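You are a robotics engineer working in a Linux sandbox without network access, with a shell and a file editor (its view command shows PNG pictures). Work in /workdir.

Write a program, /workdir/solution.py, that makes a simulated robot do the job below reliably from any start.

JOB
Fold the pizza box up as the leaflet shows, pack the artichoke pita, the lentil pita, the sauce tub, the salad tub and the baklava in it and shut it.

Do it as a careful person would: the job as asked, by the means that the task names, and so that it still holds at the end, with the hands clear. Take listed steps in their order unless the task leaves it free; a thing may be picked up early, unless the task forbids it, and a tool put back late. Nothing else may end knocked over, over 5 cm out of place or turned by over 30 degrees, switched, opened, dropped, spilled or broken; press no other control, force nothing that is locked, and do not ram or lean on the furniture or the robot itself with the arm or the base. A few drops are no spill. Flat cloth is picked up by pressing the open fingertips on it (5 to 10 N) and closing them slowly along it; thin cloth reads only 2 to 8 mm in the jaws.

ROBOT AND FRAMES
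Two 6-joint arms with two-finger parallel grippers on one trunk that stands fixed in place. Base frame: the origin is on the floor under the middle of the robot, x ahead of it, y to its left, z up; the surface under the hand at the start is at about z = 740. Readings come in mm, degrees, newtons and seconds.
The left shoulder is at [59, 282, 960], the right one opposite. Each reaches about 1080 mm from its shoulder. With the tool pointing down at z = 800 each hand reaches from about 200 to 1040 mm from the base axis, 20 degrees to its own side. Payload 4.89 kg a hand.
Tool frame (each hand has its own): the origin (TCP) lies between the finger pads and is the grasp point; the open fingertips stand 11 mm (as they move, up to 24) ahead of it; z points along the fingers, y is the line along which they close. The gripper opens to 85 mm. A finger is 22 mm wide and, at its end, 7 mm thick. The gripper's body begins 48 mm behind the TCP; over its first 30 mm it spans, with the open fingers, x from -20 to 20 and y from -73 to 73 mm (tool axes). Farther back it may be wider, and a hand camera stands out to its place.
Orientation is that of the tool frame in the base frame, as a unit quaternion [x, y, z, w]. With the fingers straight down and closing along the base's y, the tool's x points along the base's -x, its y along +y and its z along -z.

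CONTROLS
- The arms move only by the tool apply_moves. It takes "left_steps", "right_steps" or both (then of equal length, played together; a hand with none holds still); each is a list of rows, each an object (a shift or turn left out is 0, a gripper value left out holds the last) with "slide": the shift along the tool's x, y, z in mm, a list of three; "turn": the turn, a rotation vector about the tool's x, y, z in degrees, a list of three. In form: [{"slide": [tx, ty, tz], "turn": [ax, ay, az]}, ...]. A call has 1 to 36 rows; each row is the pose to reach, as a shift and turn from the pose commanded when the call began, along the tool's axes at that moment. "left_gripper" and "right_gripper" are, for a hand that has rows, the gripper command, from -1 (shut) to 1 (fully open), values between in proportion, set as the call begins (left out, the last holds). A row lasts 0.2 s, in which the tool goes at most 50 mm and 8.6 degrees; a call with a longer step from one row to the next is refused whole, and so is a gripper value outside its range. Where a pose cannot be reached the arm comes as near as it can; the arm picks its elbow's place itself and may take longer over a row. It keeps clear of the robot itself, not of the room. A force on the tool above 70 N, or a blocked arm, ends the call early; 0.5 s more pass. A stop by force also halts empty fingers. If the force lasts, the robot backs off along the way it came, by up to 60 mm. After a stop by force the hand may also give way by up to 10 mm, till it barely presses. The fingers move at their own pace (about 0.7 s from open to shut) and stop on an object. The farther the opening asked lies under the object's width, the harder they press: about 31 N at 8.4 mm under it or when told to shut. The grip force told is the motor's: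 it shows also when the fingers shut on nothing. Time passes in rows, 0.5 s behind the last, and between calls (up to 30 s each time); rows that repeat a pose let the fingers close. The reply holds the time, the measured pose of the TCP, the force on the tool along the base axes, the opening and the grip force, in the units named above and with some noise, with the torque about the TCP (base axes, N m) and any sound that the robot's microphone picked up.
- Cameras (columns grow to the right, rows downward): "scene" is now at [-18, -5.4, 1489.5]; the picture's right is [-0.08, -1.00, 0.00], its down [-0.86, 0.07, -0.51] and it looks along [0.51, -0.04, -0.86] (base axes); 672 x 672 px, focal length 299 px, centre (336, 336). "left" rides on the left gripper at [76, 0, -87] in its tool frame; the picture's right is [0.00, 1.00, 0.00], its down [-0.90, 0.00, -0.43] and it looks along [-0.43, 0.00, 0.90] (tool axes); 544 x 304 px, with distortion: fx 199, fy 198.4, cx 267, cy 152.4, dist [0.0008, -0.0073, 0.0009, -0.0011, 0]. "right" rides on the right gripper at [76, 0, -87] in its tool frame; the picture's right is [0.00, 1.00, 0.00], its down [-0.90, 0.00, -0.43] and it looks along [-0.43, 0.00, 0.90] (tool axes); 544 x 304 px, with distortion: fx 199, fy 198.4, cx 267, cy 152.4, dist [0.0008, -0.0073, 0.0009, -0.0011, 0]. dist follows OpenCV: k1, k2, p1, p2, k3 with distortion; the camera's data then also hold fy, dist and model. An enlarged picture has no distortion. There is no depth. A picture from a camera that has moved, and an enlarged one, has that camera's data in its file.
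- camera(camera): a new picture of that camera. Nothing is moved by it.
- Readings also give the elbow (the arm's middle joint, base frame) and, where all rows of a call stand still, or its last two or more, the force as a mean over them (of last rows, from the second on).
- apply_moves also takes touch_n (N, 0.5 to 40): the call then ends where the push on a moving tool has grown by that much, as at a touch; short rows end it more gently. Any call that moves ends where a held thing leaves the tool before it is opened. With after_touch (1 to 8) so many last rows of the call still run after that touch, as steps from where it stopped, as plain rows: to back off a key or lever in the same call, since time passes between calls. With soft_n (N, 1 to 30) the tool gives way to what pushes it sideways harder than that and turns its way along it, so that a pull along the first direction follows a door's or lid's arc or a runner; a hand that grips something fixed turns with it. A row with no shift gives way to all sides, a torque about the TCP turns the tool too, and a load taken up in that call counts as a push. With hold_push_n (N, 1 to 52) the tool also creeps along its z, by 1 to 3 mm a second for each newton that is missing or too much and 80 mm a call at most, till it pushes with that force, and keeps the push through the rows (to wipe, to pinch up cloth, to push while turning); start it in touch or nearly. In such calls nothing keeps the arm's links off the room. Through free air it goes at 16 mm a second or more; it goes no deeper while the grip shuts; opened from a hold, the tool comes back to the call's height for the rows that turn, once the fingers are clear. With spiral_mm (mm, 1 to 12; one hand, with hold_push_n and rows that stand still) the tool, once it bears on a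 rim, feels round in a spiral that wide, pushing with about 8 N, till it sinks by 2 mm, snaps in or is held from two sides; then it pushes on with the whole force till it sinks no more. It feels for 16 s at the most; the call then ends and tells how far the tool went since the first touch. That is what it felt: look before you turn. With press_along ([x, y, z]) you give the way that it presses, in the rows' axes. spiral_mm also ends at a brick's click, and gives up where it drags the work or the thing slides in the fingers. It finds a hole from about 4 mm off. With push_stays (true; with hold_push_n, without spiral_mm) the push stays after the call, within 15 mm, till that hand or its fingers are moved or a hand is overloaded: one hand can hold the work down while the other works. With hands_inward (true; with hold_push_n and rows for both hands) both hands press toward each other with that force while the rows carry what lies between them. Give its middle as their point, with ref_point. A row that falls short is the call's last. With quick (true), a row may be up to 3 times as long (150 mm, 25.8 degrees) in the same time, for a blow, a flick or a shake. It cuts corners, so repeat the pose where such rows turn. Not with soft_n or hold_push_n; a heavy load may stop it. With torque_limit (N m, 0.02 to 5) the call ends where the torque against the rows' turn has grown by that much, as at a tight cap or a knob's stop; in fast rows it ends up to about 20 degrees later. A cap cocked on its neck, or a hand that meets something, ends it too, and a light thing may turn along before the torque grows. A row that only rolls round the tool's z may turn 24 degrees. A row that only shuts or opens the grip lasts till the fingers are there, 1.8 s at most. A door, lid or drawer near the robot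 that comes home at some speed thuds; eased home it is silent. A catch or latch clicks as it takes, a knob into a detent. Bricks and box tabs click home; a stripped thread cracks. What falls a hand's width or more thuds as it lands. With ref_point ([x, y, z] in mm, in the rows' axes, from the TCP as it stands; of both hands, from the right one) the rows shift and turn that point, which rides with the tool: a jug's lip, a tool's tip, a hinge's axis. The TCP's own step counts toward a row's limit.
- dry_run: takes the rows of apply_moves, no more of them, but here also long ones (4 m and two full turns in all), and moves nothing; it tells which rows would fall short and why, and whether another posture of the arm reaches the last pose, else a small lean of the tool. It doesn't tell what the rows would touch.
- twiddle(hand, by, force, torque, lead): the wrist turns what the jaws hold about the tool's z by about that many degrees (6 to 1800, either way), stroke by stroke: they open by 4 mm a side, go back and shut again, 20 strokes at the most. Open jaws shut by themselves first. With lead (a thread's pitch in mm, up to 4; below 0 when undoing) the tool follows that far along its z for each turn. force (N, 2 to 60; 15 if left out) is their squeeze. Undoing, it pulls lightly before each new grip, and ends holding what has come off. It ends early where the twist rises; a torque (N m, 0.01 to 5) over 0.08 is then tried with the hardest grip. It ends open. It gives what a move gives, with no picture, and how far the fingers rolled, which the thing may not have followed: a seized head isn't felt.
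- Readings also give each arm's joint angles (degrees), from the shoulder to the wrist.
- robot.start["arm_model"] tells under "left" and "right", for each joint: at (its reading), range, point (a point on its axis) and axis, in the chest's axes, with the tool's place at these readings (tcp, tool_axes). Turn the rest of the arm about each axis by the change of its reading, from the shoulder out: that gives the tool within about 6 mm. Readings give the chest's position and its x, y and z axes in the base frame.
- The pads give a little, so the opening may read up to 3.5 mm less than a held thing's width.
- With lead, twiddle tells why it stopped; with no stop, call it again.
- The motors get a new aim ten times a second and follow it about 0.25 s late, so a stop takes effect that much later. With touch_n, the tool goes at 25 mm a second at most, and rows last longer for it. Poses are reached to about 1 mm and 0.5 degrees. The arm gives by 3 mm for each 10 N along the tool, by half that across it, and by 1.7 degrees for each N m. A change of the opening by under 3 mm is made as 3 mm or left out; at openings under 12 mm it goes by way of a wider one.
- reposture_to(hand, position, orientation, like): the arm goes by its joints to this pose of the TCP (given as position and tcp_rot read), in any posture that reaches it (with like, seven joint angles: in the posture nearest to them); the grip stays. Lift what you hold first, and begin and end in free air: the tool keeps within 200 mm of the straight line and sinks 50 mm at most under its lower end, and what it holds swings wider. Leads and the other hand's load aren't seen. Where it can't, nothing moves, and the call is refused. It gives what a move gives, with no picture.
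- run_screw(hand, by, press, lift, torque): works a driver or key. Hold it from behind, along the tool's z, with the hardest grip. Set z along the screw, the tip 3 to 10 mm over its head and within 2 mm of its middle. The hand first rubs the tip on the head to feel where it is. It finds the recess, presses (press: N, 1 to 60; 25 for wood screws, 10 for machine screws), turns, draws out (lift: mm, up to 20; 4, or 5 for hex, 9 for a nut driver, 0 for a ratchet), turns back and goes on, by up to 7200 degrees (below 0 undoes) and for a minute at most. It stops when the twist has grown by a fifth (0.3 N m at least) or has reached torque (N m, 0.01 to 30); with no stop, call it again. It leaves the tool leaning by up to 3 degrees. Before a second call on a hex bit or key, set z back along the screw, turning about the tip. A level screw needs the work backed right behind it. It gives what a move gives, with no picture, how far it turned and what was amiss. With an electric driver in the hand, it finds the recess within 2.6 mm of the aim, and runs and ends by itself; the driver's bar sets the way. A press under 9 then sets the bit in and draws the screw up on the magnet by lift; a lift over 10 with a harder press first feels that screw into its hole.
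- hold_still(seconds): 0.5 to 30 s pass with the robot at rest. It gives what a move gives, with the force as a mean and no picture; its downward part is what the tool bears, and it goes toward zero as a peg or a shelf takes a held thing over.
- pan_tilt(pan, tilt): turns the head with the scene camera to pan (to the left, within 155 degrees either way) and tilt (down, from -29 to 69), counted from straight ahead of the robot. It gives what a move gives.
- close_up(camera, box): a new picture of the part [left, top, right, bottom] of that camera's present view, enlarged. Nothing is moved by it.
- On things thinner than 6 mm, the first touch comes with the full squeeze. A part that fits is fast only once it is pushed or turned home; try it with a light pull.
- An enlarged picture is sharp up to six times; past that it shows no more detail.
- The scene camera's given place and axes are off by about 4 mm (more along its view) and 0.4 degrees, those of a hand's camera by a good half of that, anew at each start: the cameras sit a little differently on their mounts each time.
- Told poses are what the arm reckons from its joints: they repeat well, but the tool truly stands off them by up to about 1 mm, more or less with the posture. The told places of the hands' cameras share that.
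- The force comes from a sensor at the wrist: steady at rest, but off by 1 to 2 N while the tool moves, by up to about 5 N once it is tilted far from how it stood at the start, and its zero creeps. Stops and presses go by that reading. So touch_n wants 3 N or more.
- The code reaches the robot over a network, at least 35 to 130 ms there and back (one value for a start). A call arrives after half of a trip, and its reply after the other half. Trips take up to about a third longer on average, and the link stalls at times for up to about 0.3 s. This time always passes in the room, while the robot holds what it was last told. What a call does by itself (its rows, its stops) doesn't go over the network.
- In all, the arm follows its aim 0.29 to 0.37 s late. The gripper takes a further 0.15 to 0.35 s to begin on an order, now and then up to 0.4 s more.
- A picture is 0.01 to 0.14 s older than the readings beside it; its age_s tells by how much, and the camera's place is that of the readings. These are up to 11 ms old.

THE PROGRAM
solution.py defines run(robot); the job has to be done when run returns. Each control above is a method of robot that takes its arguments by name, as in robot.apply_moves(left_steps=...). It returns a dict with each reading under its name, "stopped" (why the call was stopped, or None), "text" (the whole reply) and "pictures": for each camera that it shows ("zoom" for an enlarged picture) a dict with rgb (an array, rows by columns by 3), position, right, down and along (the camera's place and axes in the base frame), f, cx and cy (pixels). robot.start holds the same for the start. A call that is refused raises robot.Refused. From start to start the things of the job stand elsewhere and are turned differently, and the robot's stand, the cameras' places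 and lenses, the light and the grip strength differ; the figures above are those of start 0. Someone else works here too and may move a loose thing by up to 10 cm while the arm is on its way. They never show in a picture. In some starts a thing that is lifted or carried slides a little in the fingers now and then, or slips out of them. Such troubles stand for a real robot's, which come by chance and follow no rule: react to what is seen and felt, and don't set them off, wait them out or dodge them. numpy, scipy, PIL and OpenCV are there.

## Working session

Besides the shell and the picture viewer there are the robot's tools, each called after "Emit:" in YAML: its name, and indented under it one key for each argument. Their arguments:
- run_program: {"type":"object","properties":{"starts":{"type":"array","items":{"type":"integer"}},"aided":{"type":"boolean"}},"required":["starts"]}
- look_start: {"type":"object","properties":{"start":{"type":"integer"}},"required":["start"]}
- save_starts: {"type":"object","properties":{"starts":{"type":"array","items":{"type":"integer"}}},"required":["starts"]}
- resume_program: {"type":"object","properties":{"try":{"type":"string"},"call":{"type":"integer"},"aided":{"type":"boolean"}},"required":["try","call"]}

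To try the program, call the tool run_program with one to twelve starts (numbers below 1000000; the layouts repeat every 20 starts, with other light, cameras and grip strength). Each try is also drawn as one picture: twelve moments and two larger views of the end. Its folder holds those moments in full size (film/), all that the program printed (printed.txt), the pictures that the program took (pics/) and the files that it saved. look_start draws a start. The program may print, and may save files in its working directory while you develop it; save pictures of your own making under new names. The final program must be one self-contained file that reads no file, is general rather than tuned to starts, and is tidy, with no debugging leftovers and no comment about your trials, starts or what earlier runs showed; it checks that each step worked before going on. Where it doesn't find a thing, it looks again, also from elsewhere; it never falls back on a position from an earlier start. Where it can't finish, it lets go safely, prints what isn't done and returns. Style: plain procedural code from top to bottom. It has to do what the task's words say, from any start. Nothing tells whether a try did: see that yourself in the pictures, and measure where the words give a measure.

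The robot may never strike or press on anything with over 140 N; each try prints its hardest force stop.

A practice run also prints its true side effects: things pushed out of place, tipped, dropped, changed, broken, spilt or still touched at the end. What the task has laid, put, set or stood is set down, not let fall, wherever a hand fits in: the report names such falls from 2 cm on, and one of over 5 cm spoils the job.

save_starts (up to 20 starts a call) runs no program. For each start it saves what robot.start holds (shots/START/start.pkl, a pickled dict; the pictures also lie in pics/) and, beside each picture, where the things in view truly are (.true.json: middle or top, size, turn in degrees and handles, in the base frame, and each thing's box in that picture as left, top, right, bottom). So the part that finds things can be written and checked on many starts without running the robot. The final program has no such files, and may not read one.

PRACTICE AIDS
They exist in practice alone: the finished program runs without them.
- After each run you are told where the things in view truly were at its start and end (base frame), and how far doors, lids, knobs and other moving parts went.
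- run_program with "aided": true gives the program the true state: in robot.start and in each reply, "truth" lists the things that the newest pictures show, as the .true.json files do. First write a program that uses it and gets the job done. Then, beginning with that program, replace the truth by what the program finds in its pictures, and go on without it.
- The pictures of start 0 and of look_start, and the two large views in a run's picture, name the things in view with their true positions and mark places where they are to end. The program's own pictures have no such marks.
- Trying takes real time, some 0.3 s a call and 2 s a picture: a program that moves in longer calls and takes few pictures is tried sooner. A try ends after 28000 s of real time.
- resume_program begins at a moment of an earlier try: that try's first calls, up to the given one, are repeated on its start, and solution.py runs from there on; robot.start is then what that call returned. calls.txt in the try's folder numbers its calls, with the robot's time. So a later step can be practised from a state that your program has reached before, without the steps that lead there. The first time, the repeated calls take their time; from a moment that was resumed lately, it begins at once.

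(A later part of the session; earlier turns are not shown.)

```bash
cd /workdir; ls; cat mk.sh lg.sh
```

```text
__pycache__
chk.py
dev.py
edges.json
edges.py
kin.py
lay.py
lg.sh
mk.sh
mock.py
pics
runs
shots
solution.py
src
start0
#!/bin/bash
cd /workdir; cat "$@" > solution.py; python3 -m py_compile solution.py
#!/bin/bash
cd /workdir; for d in $(ls -d runs/* | tail -${1:-1}); do echo $d; cat $d/log.txt | sed -E 's/\[ +/[/g; s/ +/ /g'; done
```

```bash
cd /workdir; cat src/base.py; cat src/dbg.py; cat src/e1.py
```

```text
import re
import numpy as np
import cv2
from scipy.spatial.transform import Rotation as Rot

HANDS = ('left', 'right')
S = {}


def unit(v):
    v = np.asarray(v, float)
    return v / np.linalg.norm(v)


def rot(axis, deg):
    return Rot.from_rotvec(unit(axis) * np.radians(deg)).as_matrix()


def note(reply):
    S['last'] = reply
    return reply


def measured(hand):
    r = S['last']
    return np.array(r[hand + '_position'], float), Rot.from_quat(r[hand + '_tcp_rot']).as_matrix()


def force(hand):
    return np.array(S['last'][hand + '_ft_force'], float)


def between(a, b, t):
    turn = Rot.from_matrix(a[1].T @ b[1]).as_rotvec()
    return a[0] + (b[0] - a[0]) * t, a[1] @ Rot.from_rotvec(turn * t).as_matrix()


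def gap(a, b):
    return np.linalg.norm(b[0] - a[0]), np.degrees(Rot.from_matrix(a[1].T @ b[1]).magnitude())


def play(paths, grips=None, step=45.0, **options):
    """Moves the hands together through their lists of TCP poses."""
    grips = grips or {}
    count = max(len(p) for p in paths.values())
    paths = {h: [S['aim'][h]] + list(p) + [p[-1]] * (count - len(p)) for h, p in paths.items()}
    rows = {h: [] for h in paths}
    for k in range(count):
        gaps = [gap(p[k], p[k + 1]) for p in paths.values()]
        n = max(1, int(np.ceil(max(max(d / step, a / 8.0) for d, a in gaps) - 1e-6)))
        for h, p in paths.items():
            rows[h] += [between(p[k], p[k + 1], (i + 1) / n) for i in range(n)]
    first, total = 0, len(next(iter(rows.values())))
    while first < total:
        args = dict(options)
        for h in rows:
            p0, r0 = S['aim'][h]
            args[h + '_steps'] = [{'slide': (r0.T @ (p - p0)).tolist(),
                                   'turn': Rot.from_matrix(r0.T @ r).as_rotvec(degrees=True).tolist()}
                                  for p, r in rows[h][first:first + 36]]
            if h in grips:
                args[h + '_gripper'] = float(np.clip(grips[h] / 42.5 - 1, -1, 1))
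        reply = note(S['robot'].apply_moves(**args))
        for h in rows:
            S['aim'][h] = rows[h][first:first + 36][-1]
            astray = np.linalg.norm(force(h)) < 3 and gap(S['aim'][h], measured(h))[0] > 2.5
            if reply['stopped'] or 'hold_push_n' in options or astray:
                S['aim'][h] = measured(h)
        if reply['stopped']:
            if 'left the tool' in reply['stopped'] and not S.get('carrying'):
                done = first + int(re.search(r'in row (\d+)', reply['text']).group(1)) - 1
                return play({h: rows[h][done:] for h in rows}, grips, step, **options)
            break
        first += 36
    return reply


def begin(robot):
    S['robot'] = robot
    note(robot.start)
    S['aim'] = {h: measured(h) for h in HANDS}


UP = np.array([0.0, 0.0, 1.0])
DOWN = np.diag([-1.0, 1.0, -1.0])
SIDE = {'left': 1, 'right': -1}
OTHER = {'left': 'right', 'right': 'left'}


def finger_length(width):
    return 24 - 57.15 * (1 - np.sqrt(1 - ((width / 2 - 6.5) / 57.15) ** 2))


def attitude(yaw, lean=(0, 0)):
    """The tool pointing down, turned by yaw, its upper end leaning toward x and y."""
    return Rot.from_rotvec([-lean[1], lean[0], 0], degrees=True).as_matrix() @ rot(UP, yaw) @ DOWN


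def heading(hand, p):
    d = p[:2] - [60, 420 * SIDE[hand]]
    return np.degrees(np.arctan2(d[1], d[0]) + SIDE[hand] * np.arcsin(min(1, 137.5 / np.linalg.norm(d))))


def split(hand, pose):
    """Yaw and lean of a pose, the yaw within half a turn of the arm's heading."""
    p, r = pose
    up = -r[:, 2]
    lean = up[:2] / max(np.linalg.norm(up[:2]), 1e-9) * np.degrees(np.arccos(np.clip(up[2], -1, 1)))
    flat = (attitude(0, lean) @ DOWN).T @ r @ DOWN
    ahead = heading(hand, p + 242 * up)
    return ahead + (np.degrees(np.arctan2(flat[1, 0], flat[0, 0])) - ahead + 180) % 360 - 180, lean


def swing(hand, a, b, parts=4):
    """Poses from a to b that turn the way which the wrist allows."""
    (ya, la), (yb, lb) = split(hand, a), split(hand, b)
    return [(a[0] + (b[0] - a[0]) * t, attitude(ya + (yb - ya) * t, la + (lb - la) * t))
            for t in np.arange(1, parts + 1) / parts]


def raised(pose, height):
    p, r = pose
    return np.array([p[0], p[1], max(p[2], S['table'] + height)]), r


def travel(goals, grips=None, height=100):
    """Takes the hands up, over and down to their goals."""
    paths = {}
    for hand, goal in goals.items():
        up = raised(S['aim'][hand], height)
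        paths[hand] = [up] + swing(hand, up, raised(goal, height)) + [goal]
    return play(paths, grips)


import re
np.set_printoptions(precision=1, suppress=True, linewidth=200)


def truth(r=None):
    t = (r or S['last']).get('truth')
    return {x['name']: x for x in (t['things'] if isinstance(t, dict) else t)} if t else {}


def angles(r=None):
    t = truth(r)
    s = ' '.join('%s=%.0f' % (''.join(w[0] for w in k.split()[2:]), v['now']) for k, v in sorted(t.items()) if 'now' in v and abs(v['now']) > 1.5)
    b = t.get('pizza box')
    return s + (' box %d,%d,%d y%d t%d' % (*b['centre'], b['yaw'], b['tilt']) if b else '')


def log(*a):
    if S.get('mock'):
        return
    with open('log.txt', 'a') as f:
        print(*a, file=f)


def show(tag, *hands):
    r = S['last']
    c, B = S.get('frame', (np.zeros(3), np.eye(3)))
    snd = [l for l in r['text'].split('\n') if 'sound' in l or 'heard' in l]
    log(tag, 't%.0f' % r['time_s'], *['%s%s F%s w%.0f/%.0f' % (h[0], B.T @ (measured(h)[0] - c), B.T @ force(h), r[h + '_grip_width'], r[h + '_gripper_force']) for h in hands],
          (r['stopped'] or '')[:70], *snd, angles())


def snap(p, size=112, cam='scene'):
    c = S['robot'].start['pictures']['scene'] if 'scenecam' not in S else S['scenecam']
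    d = np.asarray(p) - c['position']
    u = c['cx'] + c['f'] * (d @ c['right']) / (d @ c['along'])
    v = c['cy'] + c['f'] * (d @ c['down']) / (d @ c['along'])
    return S['robot'].close_up(camera=cam, box=[int(u - size / 2), int(v - size / 2), int(u + size / 2), int(v + size / 2)])


def robot_snap():
    for c in ('left', 'right'):
        S['robot'].camera(camera=c)


def true_frame():
    b = truth().get('pizza box')
    if b and not S.get('mock') and b['tilt'] == 0:
        S['box'] = np.array([b['centre'][0], b['centre'][1], 740.0]), rot(UP, b['yaw'])
    S['frame'] = S['box']


class Counted:
    def __init__(self, robot):
        self.r = robot
        self.n = 0

    def __getattr__(self, k):
        v = getattr(self.r, k)
        if not callable(v) or k == 'Refused':
            return v

        def f(**a):
            self.n += 1
            r = v(**a)
            extra = [l for l in r['text'].split('\n') if not re.match(r'(time_s|stops so far|left joints allow|right joints allow|left_|right_|chest |head pan|Picture|picture|$)', l)]
            if extra and k not in ('camera', 'close_up'):
                log('  #%d' % self.n, ' | '.join(extra)[:400])
            return r
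        return f


def staged(robot, stages, resume=None):
    import pickle
    mock = type(robot).__name__ == 'Mock'
    S.clear()
    begin(Counted(robot))
    S['table'] = 740.0
    if mock:
        b = truth()['pizza box']
        S['box'] = np.array([b['centre'][0], b['centre'][1], 740.0]), rot(UP, b['yaw'])
        S['mock'] = True
    elif resume:
        st = pickle.load(open('/workdir/runs/%s/state_%d.pkl' % resume[:2], 'rb'))
        S['robot'].n = resume[1]
        S.update(st)
        S['layout'] = int(resume[0].split('start')[1]) % 20
        stages = stages[[n for n, _ in stages].index(resume[2]):]
    for name, fn in stages:
        if mock:
            robot.tag = name
        true_frame()
        log('==', name, 'from call', S['robot'].n)
        fn()
        if not mock:
            pickle.dump({k: v for k, v in S.items() if k not in ('robot', 'last')}, open('state_%d.pkl' % S['robot'].n, 'wb'))
    log('== end at call', S['robot'].n)


def start_truth():
    import json
    return {t['name']: t for t in json.load(open('/workdir/shots/%d/pics/000_scene.true.json' % S['layout']))['things']}


def layout():
    import json
    if 'layout' not in S:
        b = truth()['pizza box']['centre']
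        for i in range(20):
            for t in json.load(open('/workdir/shots/%d/pics/000_scene.true.json' % i))['things']:
                if t['name'] == 'pizza box' and np.linalg.norm(np.subtract(t['centre'], b)) < 3:
                    S['layout'] = i
    return json.load(open('/workdir/edges.json'))[str(S['layout'])]


def true_drag():
    c, B = S['box']
    drag([layout()['front'] + 24 + 154.5 * B[0, 0] - c[0], 25, 0])


def true_carry():
    c = S['box'][0]
    food = max(v['centre'][1] + v['size'][0] / 2 for k, v in start_truth().items() if k in FOOD and abs(v['centre'][0] - c[0]) < 190)
    carry_box((layout()['front'] + 205, food + 107 + 45), 0)


FOOD = ('artichoke pita', 'lentil pita', 'sauce tub', 'salad tub', 'baklava')
STAGES = [('drag', true_drag), ('far', lambda: fold_side(1)), ('near', lambda: fold_side(-1)),
          ('ear1', lambda: fold_ear('right', 1, -1)), ('ear2', lambda: fold_ear('right', -1, -1)),
          ('front', crease_wall_top), ('raise', raise_front), ('tuck', tuck), ('carry', true_carry), ('ears', back_ears),
          ('back', raise_back), ('lay', lay_lid_back), ('wings', wings), ('flap', lid_flap), ('stand', stand_lid)]


def run(robot):
    staged(robot, STAGES, ('033_start13', 51, 'tuck'))
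```

```bash
cd /workdir; cat src/fold.py
```

```text
def on_box(x, y, z):
    return S['box'][0] + S['box'][1] @ [x, y, z]


def box_pose(point, yaw, lean=(0, 0), spot=(0, 0, 0)):
    """The TCP pose that puts a spot of the tool at a point of the box's frame."""
    r = S['box'][1] @ attitude(yaw, lean)
    return on_box(*point) - r @ np.array(spot, float), r


def shifted(pose, by):
    return pose[0] + by, pose[1]


def hold_pose(hand, x, y, z=7, lean=22):
    return box_pose((x, y, z), -90 * SIDE[hand], (12 if x > 0 else 0, lean * SIDE[hand]), (11, 0, finger_length(0)))


def flank(hand, y, z, lean=-3, x=0):
    """The shut hand with the inner corner of its tip at y from the box's middle, toward its own side."""
    own = SIDE[hand]
    return box_pose((x, own * y, z), -90 * own, (0, own * lean), (-11, 0, finger_length(0)))


def outer(y, z, lean, width):
    """The open right hand with its outer fingertip at y before the box's middle."""
    return box_pose((0, -y, z), 0, (0, -lean), (0, -width / 2, finger_length(width)))


def push(hand, poses, direction, newtons, **options):
    along = (S['aim'][hand][1].T @ direction).tolist()
    return play({hand: poses}, hold_push_n=newtons, press_along=along, **options)


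def press_down(hand, newtons, brace=(0, 0, 0)):
    pose = S['aim'][hand]
    push(hand, [pose] * 3 + [shifted(pose, S['box'][1] @ brace)] * 2, -UP, newtons, push_stays=True)
    S['holder'] = hand, measured(hand)[0]


def follow_holder():
    """The box slides with the hand that holds it down."""
    hand, before = S['holder']
    now = measured(hand)[0]
    S['box'] = S['box'][0] + (now - before) * [1, 1, 0], S['box'][1]
    S['holder'] = hand, now


def let_up(hand):
    play({hand: [shifted(S['aim'][hand], UP * 45)]})
    S['aim'][hand] = measured(hand)


def drag(by):
    hand = 'right'
    travel({hand: hold_pose(hand, -45, 0)}, {hand: 0})
    push(hand, [S['aim'][hand]] * 2, -UP, 12)
    start = S['aim'][hand]
    push(hand, [shifted(start, np.array(by) * t) for t in (0.25, 0.5, 0.75, 1)], -UP, 12)
    show('dragged', hand)
    S['box'] = S['box'][0] + by, S['box'][1]
    let_up(hand)


def arc(centre, radius, angles):
    return [(centre[0] + radius * np.cos(a), centre[1] + radius * np.sin(a)) for a in np.radians(angles)]


def pry(hand, tip, hinge, radius, outward, newtons=20, upto=58):
    edge = hinge + radius
    reach = edge - newtons / 2
    outward = S['box'][1] @ outward
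    play({hand: [tip(edge + 8, -1), tip(edge + 2, -1.5), tip((edge + reach) / 2, -1.5), tip(reach, -1.5), tip(reach, -1.5)]})
    for _ in range(3):
        show('edge', hand)
        missing = newtons - force(hand) @ outward
        if -8 < missing < 3:
            break
        reach -= missing / 3
        play({hand: [tip(reach, -1.5)] * 2})
    overlap = edge - reach
    play({hand: [tip(hinge + radius * np.cos(a) - overlap * np.cos(a / 2), radius * np.sin(a) - overlap * np.sin(a / 2) * (a > 0.3))
           for a in np.radians([a for a in (3, 7, 12, 17, 24, 32, 41, 50, 58) if a <= upto])]})
    show('pried', hand)
    follow_holder()


def side_tip(s, y):
    own, width = s, 30
    spot = (11, width / 2, finger_length(width))
    return lambda x, z, lean=0: box_pose((s * x, y + own * 11, z), -90 * own, (8 * s, own * lean), spot)


def fold_over(s, y, hinge, radius, low):
    hand, tip, k = 'left' if s > 0 else 'right', side_tip(s, y), radius / 53
    pry(hand, tip, hinge, radius, [s, 0, 0])
    over = [(48.5, 6, 0), (36.5, 10, 0), (26.5, 22, 0), (17.5, 34, 4), (4.5, 41, 10), (-9.5, 41, 16), (-21.5, 37, 20), (-31.5, 29, 20),
            (-38.5, 20, 20), (-41.5, 12, 20), (-41.5, low, 20), (-41.5, low, 20)]
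    play({hand: [tip(*p) for p in arc((hinge, 0), radius + 8, [50, 30, 6])] + [tip(hinge + k * x, k * z, lean) for x, z, lean in over]})
    show('flat', hand, OTHER[hand])
    play({hand: [tip(hinge + k * x, k * z, 20) for x, z in [(-37.5, 21), (-26.5, 35), (-9.5, 45), (8.5, 48), (13.5, 70)]]})
    show('free', hand)


def fold_side(s):
    hand = 'left' if s > 0 else 'right'
    holder = OTHER[hand]
    travel({hand: side_tip(s, 0)(163, 6), holder: hold_pose(holder, -45 if s > 0 else 35, 0)}, {hand: 30, holder: 0})
    press_down(holder, 45, (0 if s > 0 else -5, 0, 0))
    fold_over(s, 0, 101.5, 53, 7)
    if s > 0:
        let_up(holder)


def fold_ear(hand, s, end):
    width = 50

    def inner(u, v, z=33, gap=width):
        return box_pose((s * (101.5 - u + gap / 2), end * (104 + v), z), -90 * SIDE[hand], (0, 0), (0, 0, finger_length(width)))

    travel({hand: inner(-46, 27, gap=0)}, {hand: 0})
    play({hand: [inner(-25, 31, gap=0), inner(-10, 36, gap=0)]})
    play({hand: [inner(15, 36)] * 3 + [inner(30, 26), inner(38, 12), inner(38, -5), inner(34, -18), inner(28, -26)]}, {hand: width})
    play({hand: [inner(28, -26)]}, {hand: 4})
    show('squeezed', hand)
    play({hand: [inner(28, -26)] * 2 + [inner(35, -15), inner(38, 0), inner(32, 14), inner(30, 16, 65)]}, {hand: width})
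    show('free', hand)


def crease_wall_top():
    hand, holder = 'right', 'left'

    def tip(*p):
        return flank(hand, *p)

    let_up(holder)
    travel({hand: tip(226, 6), holder: hold_pose(holder, 0, -121, 7, 28)}, {hand: 0}, 80)
    press_down(holder, 48)
    pry(hand, tip, 163, 54.5, [0, -1, 0], 18)
    play({hand: [tip(*p) for p in arc((163, 0), 62.5, [50, 30]) + [(224, 14, 15), (218, 14, 36), (195, 14, 36), (175, 14, 36),
                 (170, 14.5, 36), (166, 16, 36), (163, 18, 36), (160, 20, 36), (153, 22, 32), (149, 22, 28), (149, 22, 28)]]})
    show('iron', hand, holder)
    play({hand: [tip(165, 22, 26), tip(178, 14, 20)]})
    follow_holder()
    let_up(holder)
    travel({holder: hold_pose(holder, 0, 20)}, None, 80)
    press_down(holder, 48)
    play({hand: [tip(*p) for p in [(174, 14, 30), (166, 15, 30), (158, 17, 28), (150, 17, 22), (143, 15, 14), (141, 13, 8), (141, 13, 8)]]})
    show('iron', hand, holder)
    play({hand: [tip(160, 18, 14), tip(178, 12, 10)]})


def raise_front():
    hand = 'right'

    def tip(*p):
        return flank(hand, *p)

    pry(hand, tip, 106.5, 55, [0, -1, 0], 18, 41)
    play({hand: [tip(y, 36, 6) for y in (130, 120, 109, 109)]})
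    show('upright', hand)
    follow_holder()
    play({hand: [tip(150, 30, 10), tip(180, 35, 20), outer(178, 42, 45, 36)]})
    play({hand: [outer(175, 42, 45, 36)] * 3 + [outer(y, 42, 45, 36) for y in (150, 130, 115, 108)]
          + [outer(108, z, lean, 36) for z, lean in [(42, 35), (42, 20), (40, 0), (32, 0), (18, 0), (6, 0)]]}, {hand: 36})
    show('down', hand)


def tuck():
    hand, holder = 'right', 'left'
    play({hand: [outer(108, 6, 0, 30)] * 3}, {hand: 0})
    for y in range(110, 123, 4):
        play({hand: [outer(y - 2, 5.5, 0, 16)] * 2 + [outer(y, 6.5, 0, 16)] * 2})
        show('pull', hand, holder)
        if S['last'][hand + '_grip_width'] < 12:
            break
    play({hand: [outer(108, 6, 0, 9)] * 2})
    let_up(holder)
    show('pinched', hand)


def carry_box(centre, yaw):
    hand = 'right'
    now = measured(hand)[0]
    S['box'] = S['box'][0] + S['box'][1][:, 1] * ((now - on_box(0, -103.5, 0)) @ S['box'][1][:, 1]), S['box'][1]
    S['box'] = np.array([centre[0], centre[1], S['table']]), rot(UP, yaw)
    play({hand: [outer(108, 6, 0, 9)]}, step=20)
    show('carried', hand)
    play({hand: [S['aim'][hand]] * 4 + [shifted(S['aim'][hand], UP * 65)]}, {hand: 30})
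    show('open', hand)


def back_ears():
    travel({'right': hold_pose('right', -30, -10)}, {'right': 0}, 90)
    press_down('right', 20)
    fold_ear('left', 1, 1)
    let_up('right')
    travel({'left': hold_pose('left', 50, 0), 'right': hold_pose('right', -120, 40, 80)}, {'left': 0})
    press_down('left', 20)
    fold_ear('right', -1, 1)
    let_up('left')


def lid_arc(radius, angles):
    return [flank('left', y, z, 36 - max(0, a - 70) / 2) for a, (y, z) in zip(angles, arc((106.5, 0), radius, angles))]


def raise_back():
    hand, holder = 'left', 'right'

    def tip(*p):
        return flank(hand, *p)

    travel({hand: tip(415, 6), holder: hold_pose(holder, 0, -10)}, {hand: 0, holder: 0})
    press_down(holder, 35)
    pry(hand, tip, 106.5, 299.5, [0, 1, 0], 9, 3)
    y = S['box'][1][:, 1] @ (S['aim'][hand][0] - tip(0, 0)[0])
    play({hand: [tip(y - 1, 25, 18), tip(y - 2, 27, 36), tip(y - 18, 30, 36)]})
    show('under', hand)
    play({hand: lid_arc(280, range(12, 101, 11))})
    show('up', hand)
    play({hand: lid_arc(280, range(89, 40, -12)) + [tip(335, 215, 30), tip(330, 290, 10)]})
    show('rest', hand)


def lay_lid_back():
    hand = 'left'
    angles = range(72, 0, -10)
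    play({hand: [hold_pose(hand, 35, 200, 290, -10), hold_pose(hand, 35, 150, 170, -25)]
          + [hold_pose(hand, 35, y, z + 5, 22 - 0.65 * a) for a, (y, z) in zip(angles, arc((106.5, 0), 134.5, angles))]})
    show('laid', hand)
    press_down(hand, 45, (-5, 0, 0))
    let_up('right')
    show('tray', hand)


def wings():
    travel({'right': side_tip(-1, 235)(150, 6)}, {'right': 30}, 130)
    fold_over(-1, 235, 97, 45, 5.5)
    travel({'right': hold_pose('right', -45, 230)}, {'right': 0}, 80)
    press_down('right', 45)
    let_up('left')
    travel({'left': side_tip(1, 225)(150, 6)}, {'left': 30}, 70)
    fold_over(1, 225, 97, 45, 5.5)


def lid_flap():
    hand = 'left'

    def tip(y, z, lean=-3):
        return flank(hand, y, z, lean, -35)

    travel({hand: tip(415, 6)}, {hand: 0}, 90)
    pry(hand, tip, 362, 44, [0, 1, 0], 18)
    play({hand: [tip(*p) for p in arc((362, 0), 52, [50, 30]) + [(412, 12, 15), (404, 12, 30), (388, 15, 30), (376, 26, 26), (362, 31, 20), (350, 29, 15), (350, 29, 15)]]})
    show('flap', hand)
    play({hand: [tip(375, 29, 20), tip(405, 16, 30)]})
    show('free', hand)


def stand_lid():
    hand, holder = 'left', 'right'
    play({holder: [hold_pose(holder, -45, y, z + 3) for y, z in arc((106.5, 0), 123.5, [3, 10, 20, 30, 45, 60])]})
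    S['aim'][holder] = measured(holder)
    show('released', holder)
    travel({holder: hold_pose(holder, 0, -10)}, None, 120)
    press_down(holder, 25)
    play({hand: lid_arc(235, range(4, 104, 11))})
    show('up', hand)
    play({hand: lid_arc(235, range(89, 28, -12))})
    let_up(holder)
    show('rest', hand)
```

```bash
cd /workdir; cat chk.py; cat mock.py; ./mk.sh src/base.py src/fold.py src/dbg.py src/e1.py; python3 chk.py 13 1
```

```text
import sys, mock, importlib
sol=importlib.import_module('solution')
for i in map(int,sys.argv[1:] or range(20)):
    m=mock.Mock(i); sol.run(m); print(i,'t%.0f'%m.t,m.report())
"""Kinematic stand-in for the robot: reports reach and clearance problems of a program."""
import numpy as np, json, pickle, kin
from scipy.spatial.transform import Rotation as Rot
def things(i):
    th={}
    for c in ['scene','left','right']:
        for t in json.load(open(f'/workdir/shots/{i}/pics/000_{c}.true.json'))['things']: th[t['name']]=t
    if 'box leaflet' not in th:
        th['box leaflet']={'name':'box leaflet','centre':{9:[1036,330,873],14:[770,150,873],18:[820,190,873]}[i],'yaw':-90}
    return th
class Mock:
    class Refused(Exception): pass
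    def __init__(s,i,margin=8):
        s.start=pickle.load(open(f'/workdir/shots/{i}/start.pkl','rb')); s.th=things(i)
        s.start['truth']=list(s.th.values()); s.t=0; s.n=0; s.margin=margin; s.tag=''; s.worst={}
        s.pose={h:(np.array(s.start[h+'_position']),Rot.from_quat(s.start[h+'_tcp_rot']).as_matrix()) for h in('left','right')}
        s.w={'left':85,'right':85}
    def reply(s):
        r=dict(s.start); r['time_s']=s.t; r['text']=''
        for h in s.pose:
            r[h+'_position']=s.pose[h][0].tolist(); r[h+'_tcp_rot']=Rot.from_matrix(s.pose[h][1]).as_quat().tolist(); r[h+'_grip_width']=s.w[h]
        return r
    def apply_moves(s,left_steps=None,right_steps=None,left_gripper=None,right_gripper=None,**o):
        rows={h:r for h,r in(('left',left_steps),('right',right_steps)) if r}; p0=dict(s.pose); s.n+=1
        for h,g in(('left',left_gripper),('right',right_gripper)):
            if g is not None: s.w[h]=(g+1)*42.5
        n=len(list(rows.values())[0]); assert n<=36
        for k in range(n):
            for h in rows:
                r=rows[h][k]; s.pose[h]=(p0[h][0]+p0[h][1]@r['slide'],p0[h][1]@Rot.from_rotvec(r['turn'],degrees=True).as_matrix())
            for key,(d,what) in kin.check(s.pose,s.w,s.th['box leaflet']).items():
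                if d<s.worst.get((s.tag,key),(s.margin,))[0]: s.worst[(s.tag,key)]=(d,what,s.n)
        s.t+=0.2*n+0.75
        return s.reply()
    def hold_still(s,seconds): s.t+=seconds; return s.reply()
    def camera(s,**k): return s.reply()
    close_up=camera
    def report(s):
        return '; '.join('%s %s %.0f %s #%d'%(*k,*v) for k,v in s.worst.items())
13 t241 ears arms -2 w2/body #75; back arms 1 w2/w2 #79
1 t240 ears arms -6 w2/body #75; back arms -13 w2/w2 #79; wings arms -19 upper/w2 #92
```

```bash
cd /workdir; cat dev.py; cat kin.py; ls runs; nproc; free -g
```

```text
import json, numpy as np, cv2, glob
from PIL import Image
def load(p):
    p=p.replace('.png','').replace('.json','')
    d=json.load(open(p+'.json')); d={k:(np.array(v) if isinstance(v,list) else v) for k,v in d.items()}
    d['rgb']=np.array(Image.open(p+'.png').convert('RGB')); return d
def proj(c,P):
    P=np.asarray(P,float)-c['position']
    z=P@c['along']; x=P@c['right']/z; y=P@c['down']/z
    if c.get('dist') is not None:
        k1,k2,p1,p2,k3=c['dist']; r=x*x+y*y; g=1+k1*r+k2*r*r+k3*r**3
        x,y=x*g+2*p1*x*y+p2*(r+2*x*x), y*g+p1*(r+2*y*y)+2*p2*x*y
    return np.stack([c['cx']+c['f']*x,c['cy']+c.get('fy',c['f'])*y],-1)
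def rect(c,o,yaw,z,xr,yr,s):
    a=np.radians(yaw); ex=np.array([np.cos(a),np.sin(a),0]); ey=np.array([-np.sin(a),np.cos(a),0])
    X,Y=np.meshgrid(np.arange(xr[1],xr[0],-1/s),np.arange(yr[1],yr[0],-1/s),indexing='ij')
    P=np.array([o[0],o[1],z])+X[...,None]*ex+Y[...,None]*ey
    uv=(proj(c,P)-0.5).astype(np.float32)
    return cv2.remap(c['rgb'],uv[...,0],uv[...,1],cv2.INTER_CUBIC)
def montage(fs,out,cols=3,w=None):
    ims=[Image.open(f).convert('RGB') if isinstance(f,str) else Image.fromarray(f) for f in fs]
    if w: ims=[i.resize((w,int(i.height*w/i.width)),Image.LANCZOS) for i in ims]
    W=max(i.width for i in ims); H=max(i.height for i in ims)
    M=Image.new('RGB',(W*cols,H*((len(ims)+cols-1)//cols)))
    for k,i in enumerate(ims): M.paste(i,((k%cols)*W,(k//cols)*H))
    M.save(out)
"""Offline arm model: IK and capsule clearances."""
import numpy as np
from scipy.spatial.transform import Rotation as Rot
def ik(hand,p,R):
    m=1 if hand=='left' else -1
    base=np.array([60,420*m,960.]); z=R[:,2]
    w=p-242*z                      # wrist centre
    d=w-base; r2=d[0]**2+d[1]**2
    if r2<138**2: return None
    h=np.arctan2(d[1],d[0])+m*np.arcsin(137.5/np.sqrt(r2))
    u=np.array([np.cos(h),np.sin(h),0]); n=np.array([-np.sin(h),np.cos(h),0])
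    a=np.cross(z,n); 
    if np.linalg.norm(a)<1e-3: return None
    a/=np.linalg.norm(a)           # wrist2 axis; = u for tool down
    w2=w-100*a; w1=w2+m*n*127
    sh=base-m*n*137.5
    e=w2-sh; X,Z=e@u,e[2]; D=np.hypot(X,Z)
    c=(425**2+392**2-D*D)/(2*425*392)
    if abs(c)>1: return dict(bad='reach %.0f'%D,D=D)
    q4=180-np.degrees(np.arccos(c))
    al=np.arctan2(Z,X)+np.arccos((425**2+D*D-392**2)/(2*425*D))
    el=sh+425*(np.cos(al)*u+np.sin(al)*np.array([0,0,1.]))
    q7=m*np.degrees(np.arctan2(np.cross(a,-R[:,0])@-z,a@-R[:,0]))
    q6=np.degrees(np.arccos(np.clip(z@n*m,-1,1)))
    bad=None
    if q4>162 or q4<6: bad='elbow %.0f'%q4
    if abs(q7)>173: bad='q7 %.0f'%q7
    if q6<12 or q6>168: bad='q6 %.0f'%q6
    return dict(bad=bad,D=D,q1=np.degrees(h),q4=q4,q6=q6,q7=q7,base=base,sh=sh,el=el,el2=el+m*n*130,w1=w1,w2=w2,w=w,a=a,n=n*m)
def tiplen(w): return 24-57.15*(1-np.sqrt(1-((w/2-6.5)/57.15)**2))
def caps(hand,p,R,w):
    k=ik(hand,p,R); T=lambda x,y,z:p+R@[x,y,z]
    L=tiplen(w); C={}
    for s in (1,-1):
        for x in (-7,7):
            C['pad%d%d'%(s,x)]=(T(x,s*(w/2+3.5),L-4),T(x,s*(w/2+3.5),L-36),4)
        C['fol%d'%s]=(T(0,s*(w/2+8),L-32),T(0,s*(w/2+20),L-52),13)
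        C['link%d'%s]=(T(0,s*(w/2+20),L-52),T(0,s*50,-75),15)
    C['palm']=(T(0,-20,-68),T(0,20,-68),20)
    C['body']=(T(0,0,-110),T(0,0,-260),41)
    C['cam']=(T(45,0,-105),T(65,0,-105),24)
    if k and 'w' in k:
        C['w2']=(k['w'],k['w2']-k['a']*18,42); C['w1']=(k['w2'],k['w1']+k['n']*18,42)
        C['fore']=(k['w1'],k['el2'],42); C['elbow']=(k['el2'],k['el']-k['n']*10,60)
        C['upper']=(k['sh'],k['el'],52); C['sh']=(k['sh']-k['n']*10,k['base'],62); C['base']=(k['base'],k['base']-[0,0,160],62)
    return k,C
def segd(A,B):
    a0=np.array([c[0] for c in A])[:,None];a1=np.array([c[1] for c in A])[:,None];b0=np.array([c[0] for c in B])[None];b1=np.array([c[1] for c in B])[None]
    d1=a1-a0;d2=b1-b0;r=a0-b0
    a=(d1*d1).sum(-1);e=(d2*d2).sum(-1);f=(d2*r).sum(-1);c=(d1*r).sum(-1);b=(d1*d2).sum(-1)
    s=np.clip((b*f-c*e)/(a*e-b*b+1e-9),0,1);t=np.clip((b*s+f)/e,0,1);s=np.clip((b*t-c)/a,0,1)
    return np.linalg.norm(r+d1*s[...,None]-d2*t[...,None],axis=-1)-np.array([c[2] for c in A])[:,None]-np.array([c[2] for c in B])[None]
def closest(A,B):
    D=segd(list(A.values()),list(B.values())); i,j=np.unravel_index(D.argmin(),D.shape)
    return D[i,j],list(A)[i]+'/'+list(B)[j]
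def leaflet_clear(C,lf):
    # face leans back from the foot at the front; modelled as a thin board
    c=np.array(lf['centre']); a=np.radians(lf['yaw']+90); ex=np.array([np.cos(a),np.sin(a),0]); ey=np.array([-np.sin(a),np.cos(a),0])
    f=np.array([c[0],c[1],740])-ex*96.5; up=ex*96.5+[0,0,265]; Ln=np.linalg.norm(up); up/=Ln
    best=(1e9,'')
    for n,(p,q,r) in C.items():
        P=p+np.linspace(0,1,9)[:,None]*(q-p)-f
        Q=np.clip(P@ey,-210,210)[:,None]*ey+np.clip(P@up,0,Ln)[:,None]*up
        best=min(best,(np.linalg.norm(P-Q,axis=1).min()-r,n))
    return best
def check(poses,widths,lf=None):
    out={};C={}
    for h in poses:
        k,C[h]=caps(h,*poses[h],widths[h])
        if k is None or k['bad']: out[h+' ik']=(-1,'none' if k is None else k['bad']); continue
        tool={n:c for n,c in C[h].items() if n not in('fore','elbow','upper','sh','base','w1')}
        out[h+' self']=closest(tool,{n:C[h][n] for n in('upper','sh','base')})
        out[h+' fore']=closest({n:c for n,c in tool.items() if n not in('w2',)},{'fore':C[h]['fore']})
        out[h+' table']=min((min(p[2],q[2])-r-740,n) for n,(p,q,r) in C[h].items() if not n.startswith(('pad','base','fol')))
        if lf: out[h+' leaflet']=leaflet_clear(C[h],lf)
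    if len(C)==2: out['arms']=closest(C['left'],C['right'])
    return out
if __name__=='__main__':
    for h,p,q in (('left',[587.2,277,790.1],[.707,.707,0,0]),('right',[416.7,126.7,789.7],[.708,-.706,0,0])):
        k=ik(h,np.array(p),Rot.from_quat(q).as_matrix()); print({a:np.round(k[a],1) for a in('q1','q4','q6','q7','el2')})
002_start12
003_start1
004_start1
005_start1
006_start1
007_start1
008_start1
009_start1
010_start1
011_start1
012_start1
013_start1
014_start1
015_start1
016_start1
017_start1
018_start1
019_start1
019_start13
020_start13
021_start13
022_start13
023_start13
024_start13
025_start13
026_start13
027_start13
028_start13
029_start13
030_start13
031_start13
032_start13
033_start13
2
               total        used        free      shared  buff/cache   available
Mem:               3           0           3           0           0           3
Swap:              0           0           0
```

Emit:
resume_program:
  try: "033_start13"
  call: 51
  aided: true

```text
start 13: the program ran to its end; ended at 242 s after 60 calls; force stops 0; side effects: lunch box lid is still touched; picture: runs/034_start13/film.png
truly, at the start (base frame, mm): pizza box middle [457.0, 77.0, 741.0], turned -6.0 degrees; artichoke pita middle [458.0, -223.0, 753.0], turned 18.0 degrees; pizza box inside top [457.0, 79.0, 743.0], turned -6.0 degrees; lentil pita middle [670.0, -278.0, 753.0], turned -161.0 degrees; sauce tub middle [651.0, -170.0, 754.0], turned -88.0 degrees; salad tub middle [440.0, -313.0, 754.0], turned 88.0 degrees; baklava middle [326.0, -261.0, 752.0], turned -149.0 degrees; box leaflet middle [794.0, 80.0, 873.0], turned -90.0 degrees; pizza box right side middle [584.0, 65.0, 741.0], turned to 0.0 degrees (shut 90.0, open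 0.0); pizza box right front ear middle [571.0, -67.0, 741.0], turned to -0.0 degrees (shut 90.0, open 0.0); pizza box right back ear middle [597.0, 197.0, 741.0], turned to 0.0 degrees (shut 90.0, open 0.0); tall divider middle [430.0, -505.0, 790.0], turned 0.0 degrees; medium divider middle [430.0, -465.0, 782.0], turned 0.0 degrees; slotted comb middle [566.0, -565.0, 764.0], turned -90.0 degrees; short divider middle [430.0, -545.0, 774.0], turned 0.0 degrees; slotted comb middle [614.0, -565.0, 764.0], turned -90.0 degrees
truly, at the end (base frame, mm): pizza box middle [514.0, -2.0, 741.0], turned 1.0 degrees; artichoke pita middle [458.0, -223.0, 753.0], turned 18.0 degrees; pizza box inside top [514.0, 0.0, 743.0], turned 1.0 degrees; salad tub middle [440.0, -313.0, 754.0], turned 88.0 degrees; baklava middle [326.0, -261.0, 752.0], turned -149.0 degrees; pizza box lid flap middle [508.0, 324.0, 896.0], turned to 57.5 degrees (shut 90.0, open 0.0); pizza box wall top middle [516.0, -105.0, 795.0], turned to 80.9 degrees (shut 90.0, open 0.0); pizza box inner wall middle [516.0, -102.0, 770.0], turned to 98.2 degrees (shut 90.0, open 0.0); pizza box left side middle [412.0, -4.0, 768.0], turned to 88.7 degrees (shut 90.0, open 0.0); pizza box front wall middle [516.0, -109.0, 768.0], turned to 89.6 degrees (shut 90.0, open 0.0); pizza box lid middle [509.0, 237.0, 821.0], turned to 2.3 degrees (shut 90.0, open 0.0); pizza box right side middle [616.0, 0.0, 768.0], turned to 88.7 degrees (shut 90.0, open 0.0); pizza box left front ear middle [443.0, -107.0, 769.0], turned to 89.9 degrees (shut 90.0, open 0.0); pizza box right front ear middle [589.0, -104.0, 769.0], turned to 89.9 degrees (shut 90.0, open 0.0); pizza box left back ear middle [439.0, 98.0, 769.0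], turned to 93.6 degrees (shut 90.0, open 0.0); pizza box right back ear middle [585.0, 102.0, 769.0], turned to 91.7 degrees (shut 90.0, open 0.0)
truly, parts that move: pizza box right side turns from 90 (shut) to 0 (open) degrees: 0 at the start, 0 to 90.2 on the way, 88.7 at the end; pizza box right front ear turns from 90 (shut) to 0 (open) degrees: -0 at the start, -0 to 102.8 on the way, 89.9 at the end; pizza box right back ear turns from 90 (shut) to 0 (open) degrees: 0 at the start, -34.2 to 172 on the way, 91.7 at the end; pizza box left front ear turns from 90 (shut) to 0 (open) degrees: 90.8 at the start, 89.5 to 101.4 on the way, 89.9 at the end; pizza box front wall turns from 90 (shut) to 0 (open) degrees: 0 at the start, -0.1 to 91.5 on the way, 89.6 at the end; pizza box left side turns from 90 (shut) to 0 (open) degrees: 82 at the start, 82 to 90.2 on the way, 88.7 at the end; pizza box wall top turns from 90 (shut) to 0 (open) degrees: -0 at the start, -0 to 124.3 on the way, 80.9 at the end; pizza box back wall turns from 90 (shut) to 0 (open) degrees: 0.2 at the start, -0.7 to 90.5 on the way, 90.5 at the end
```

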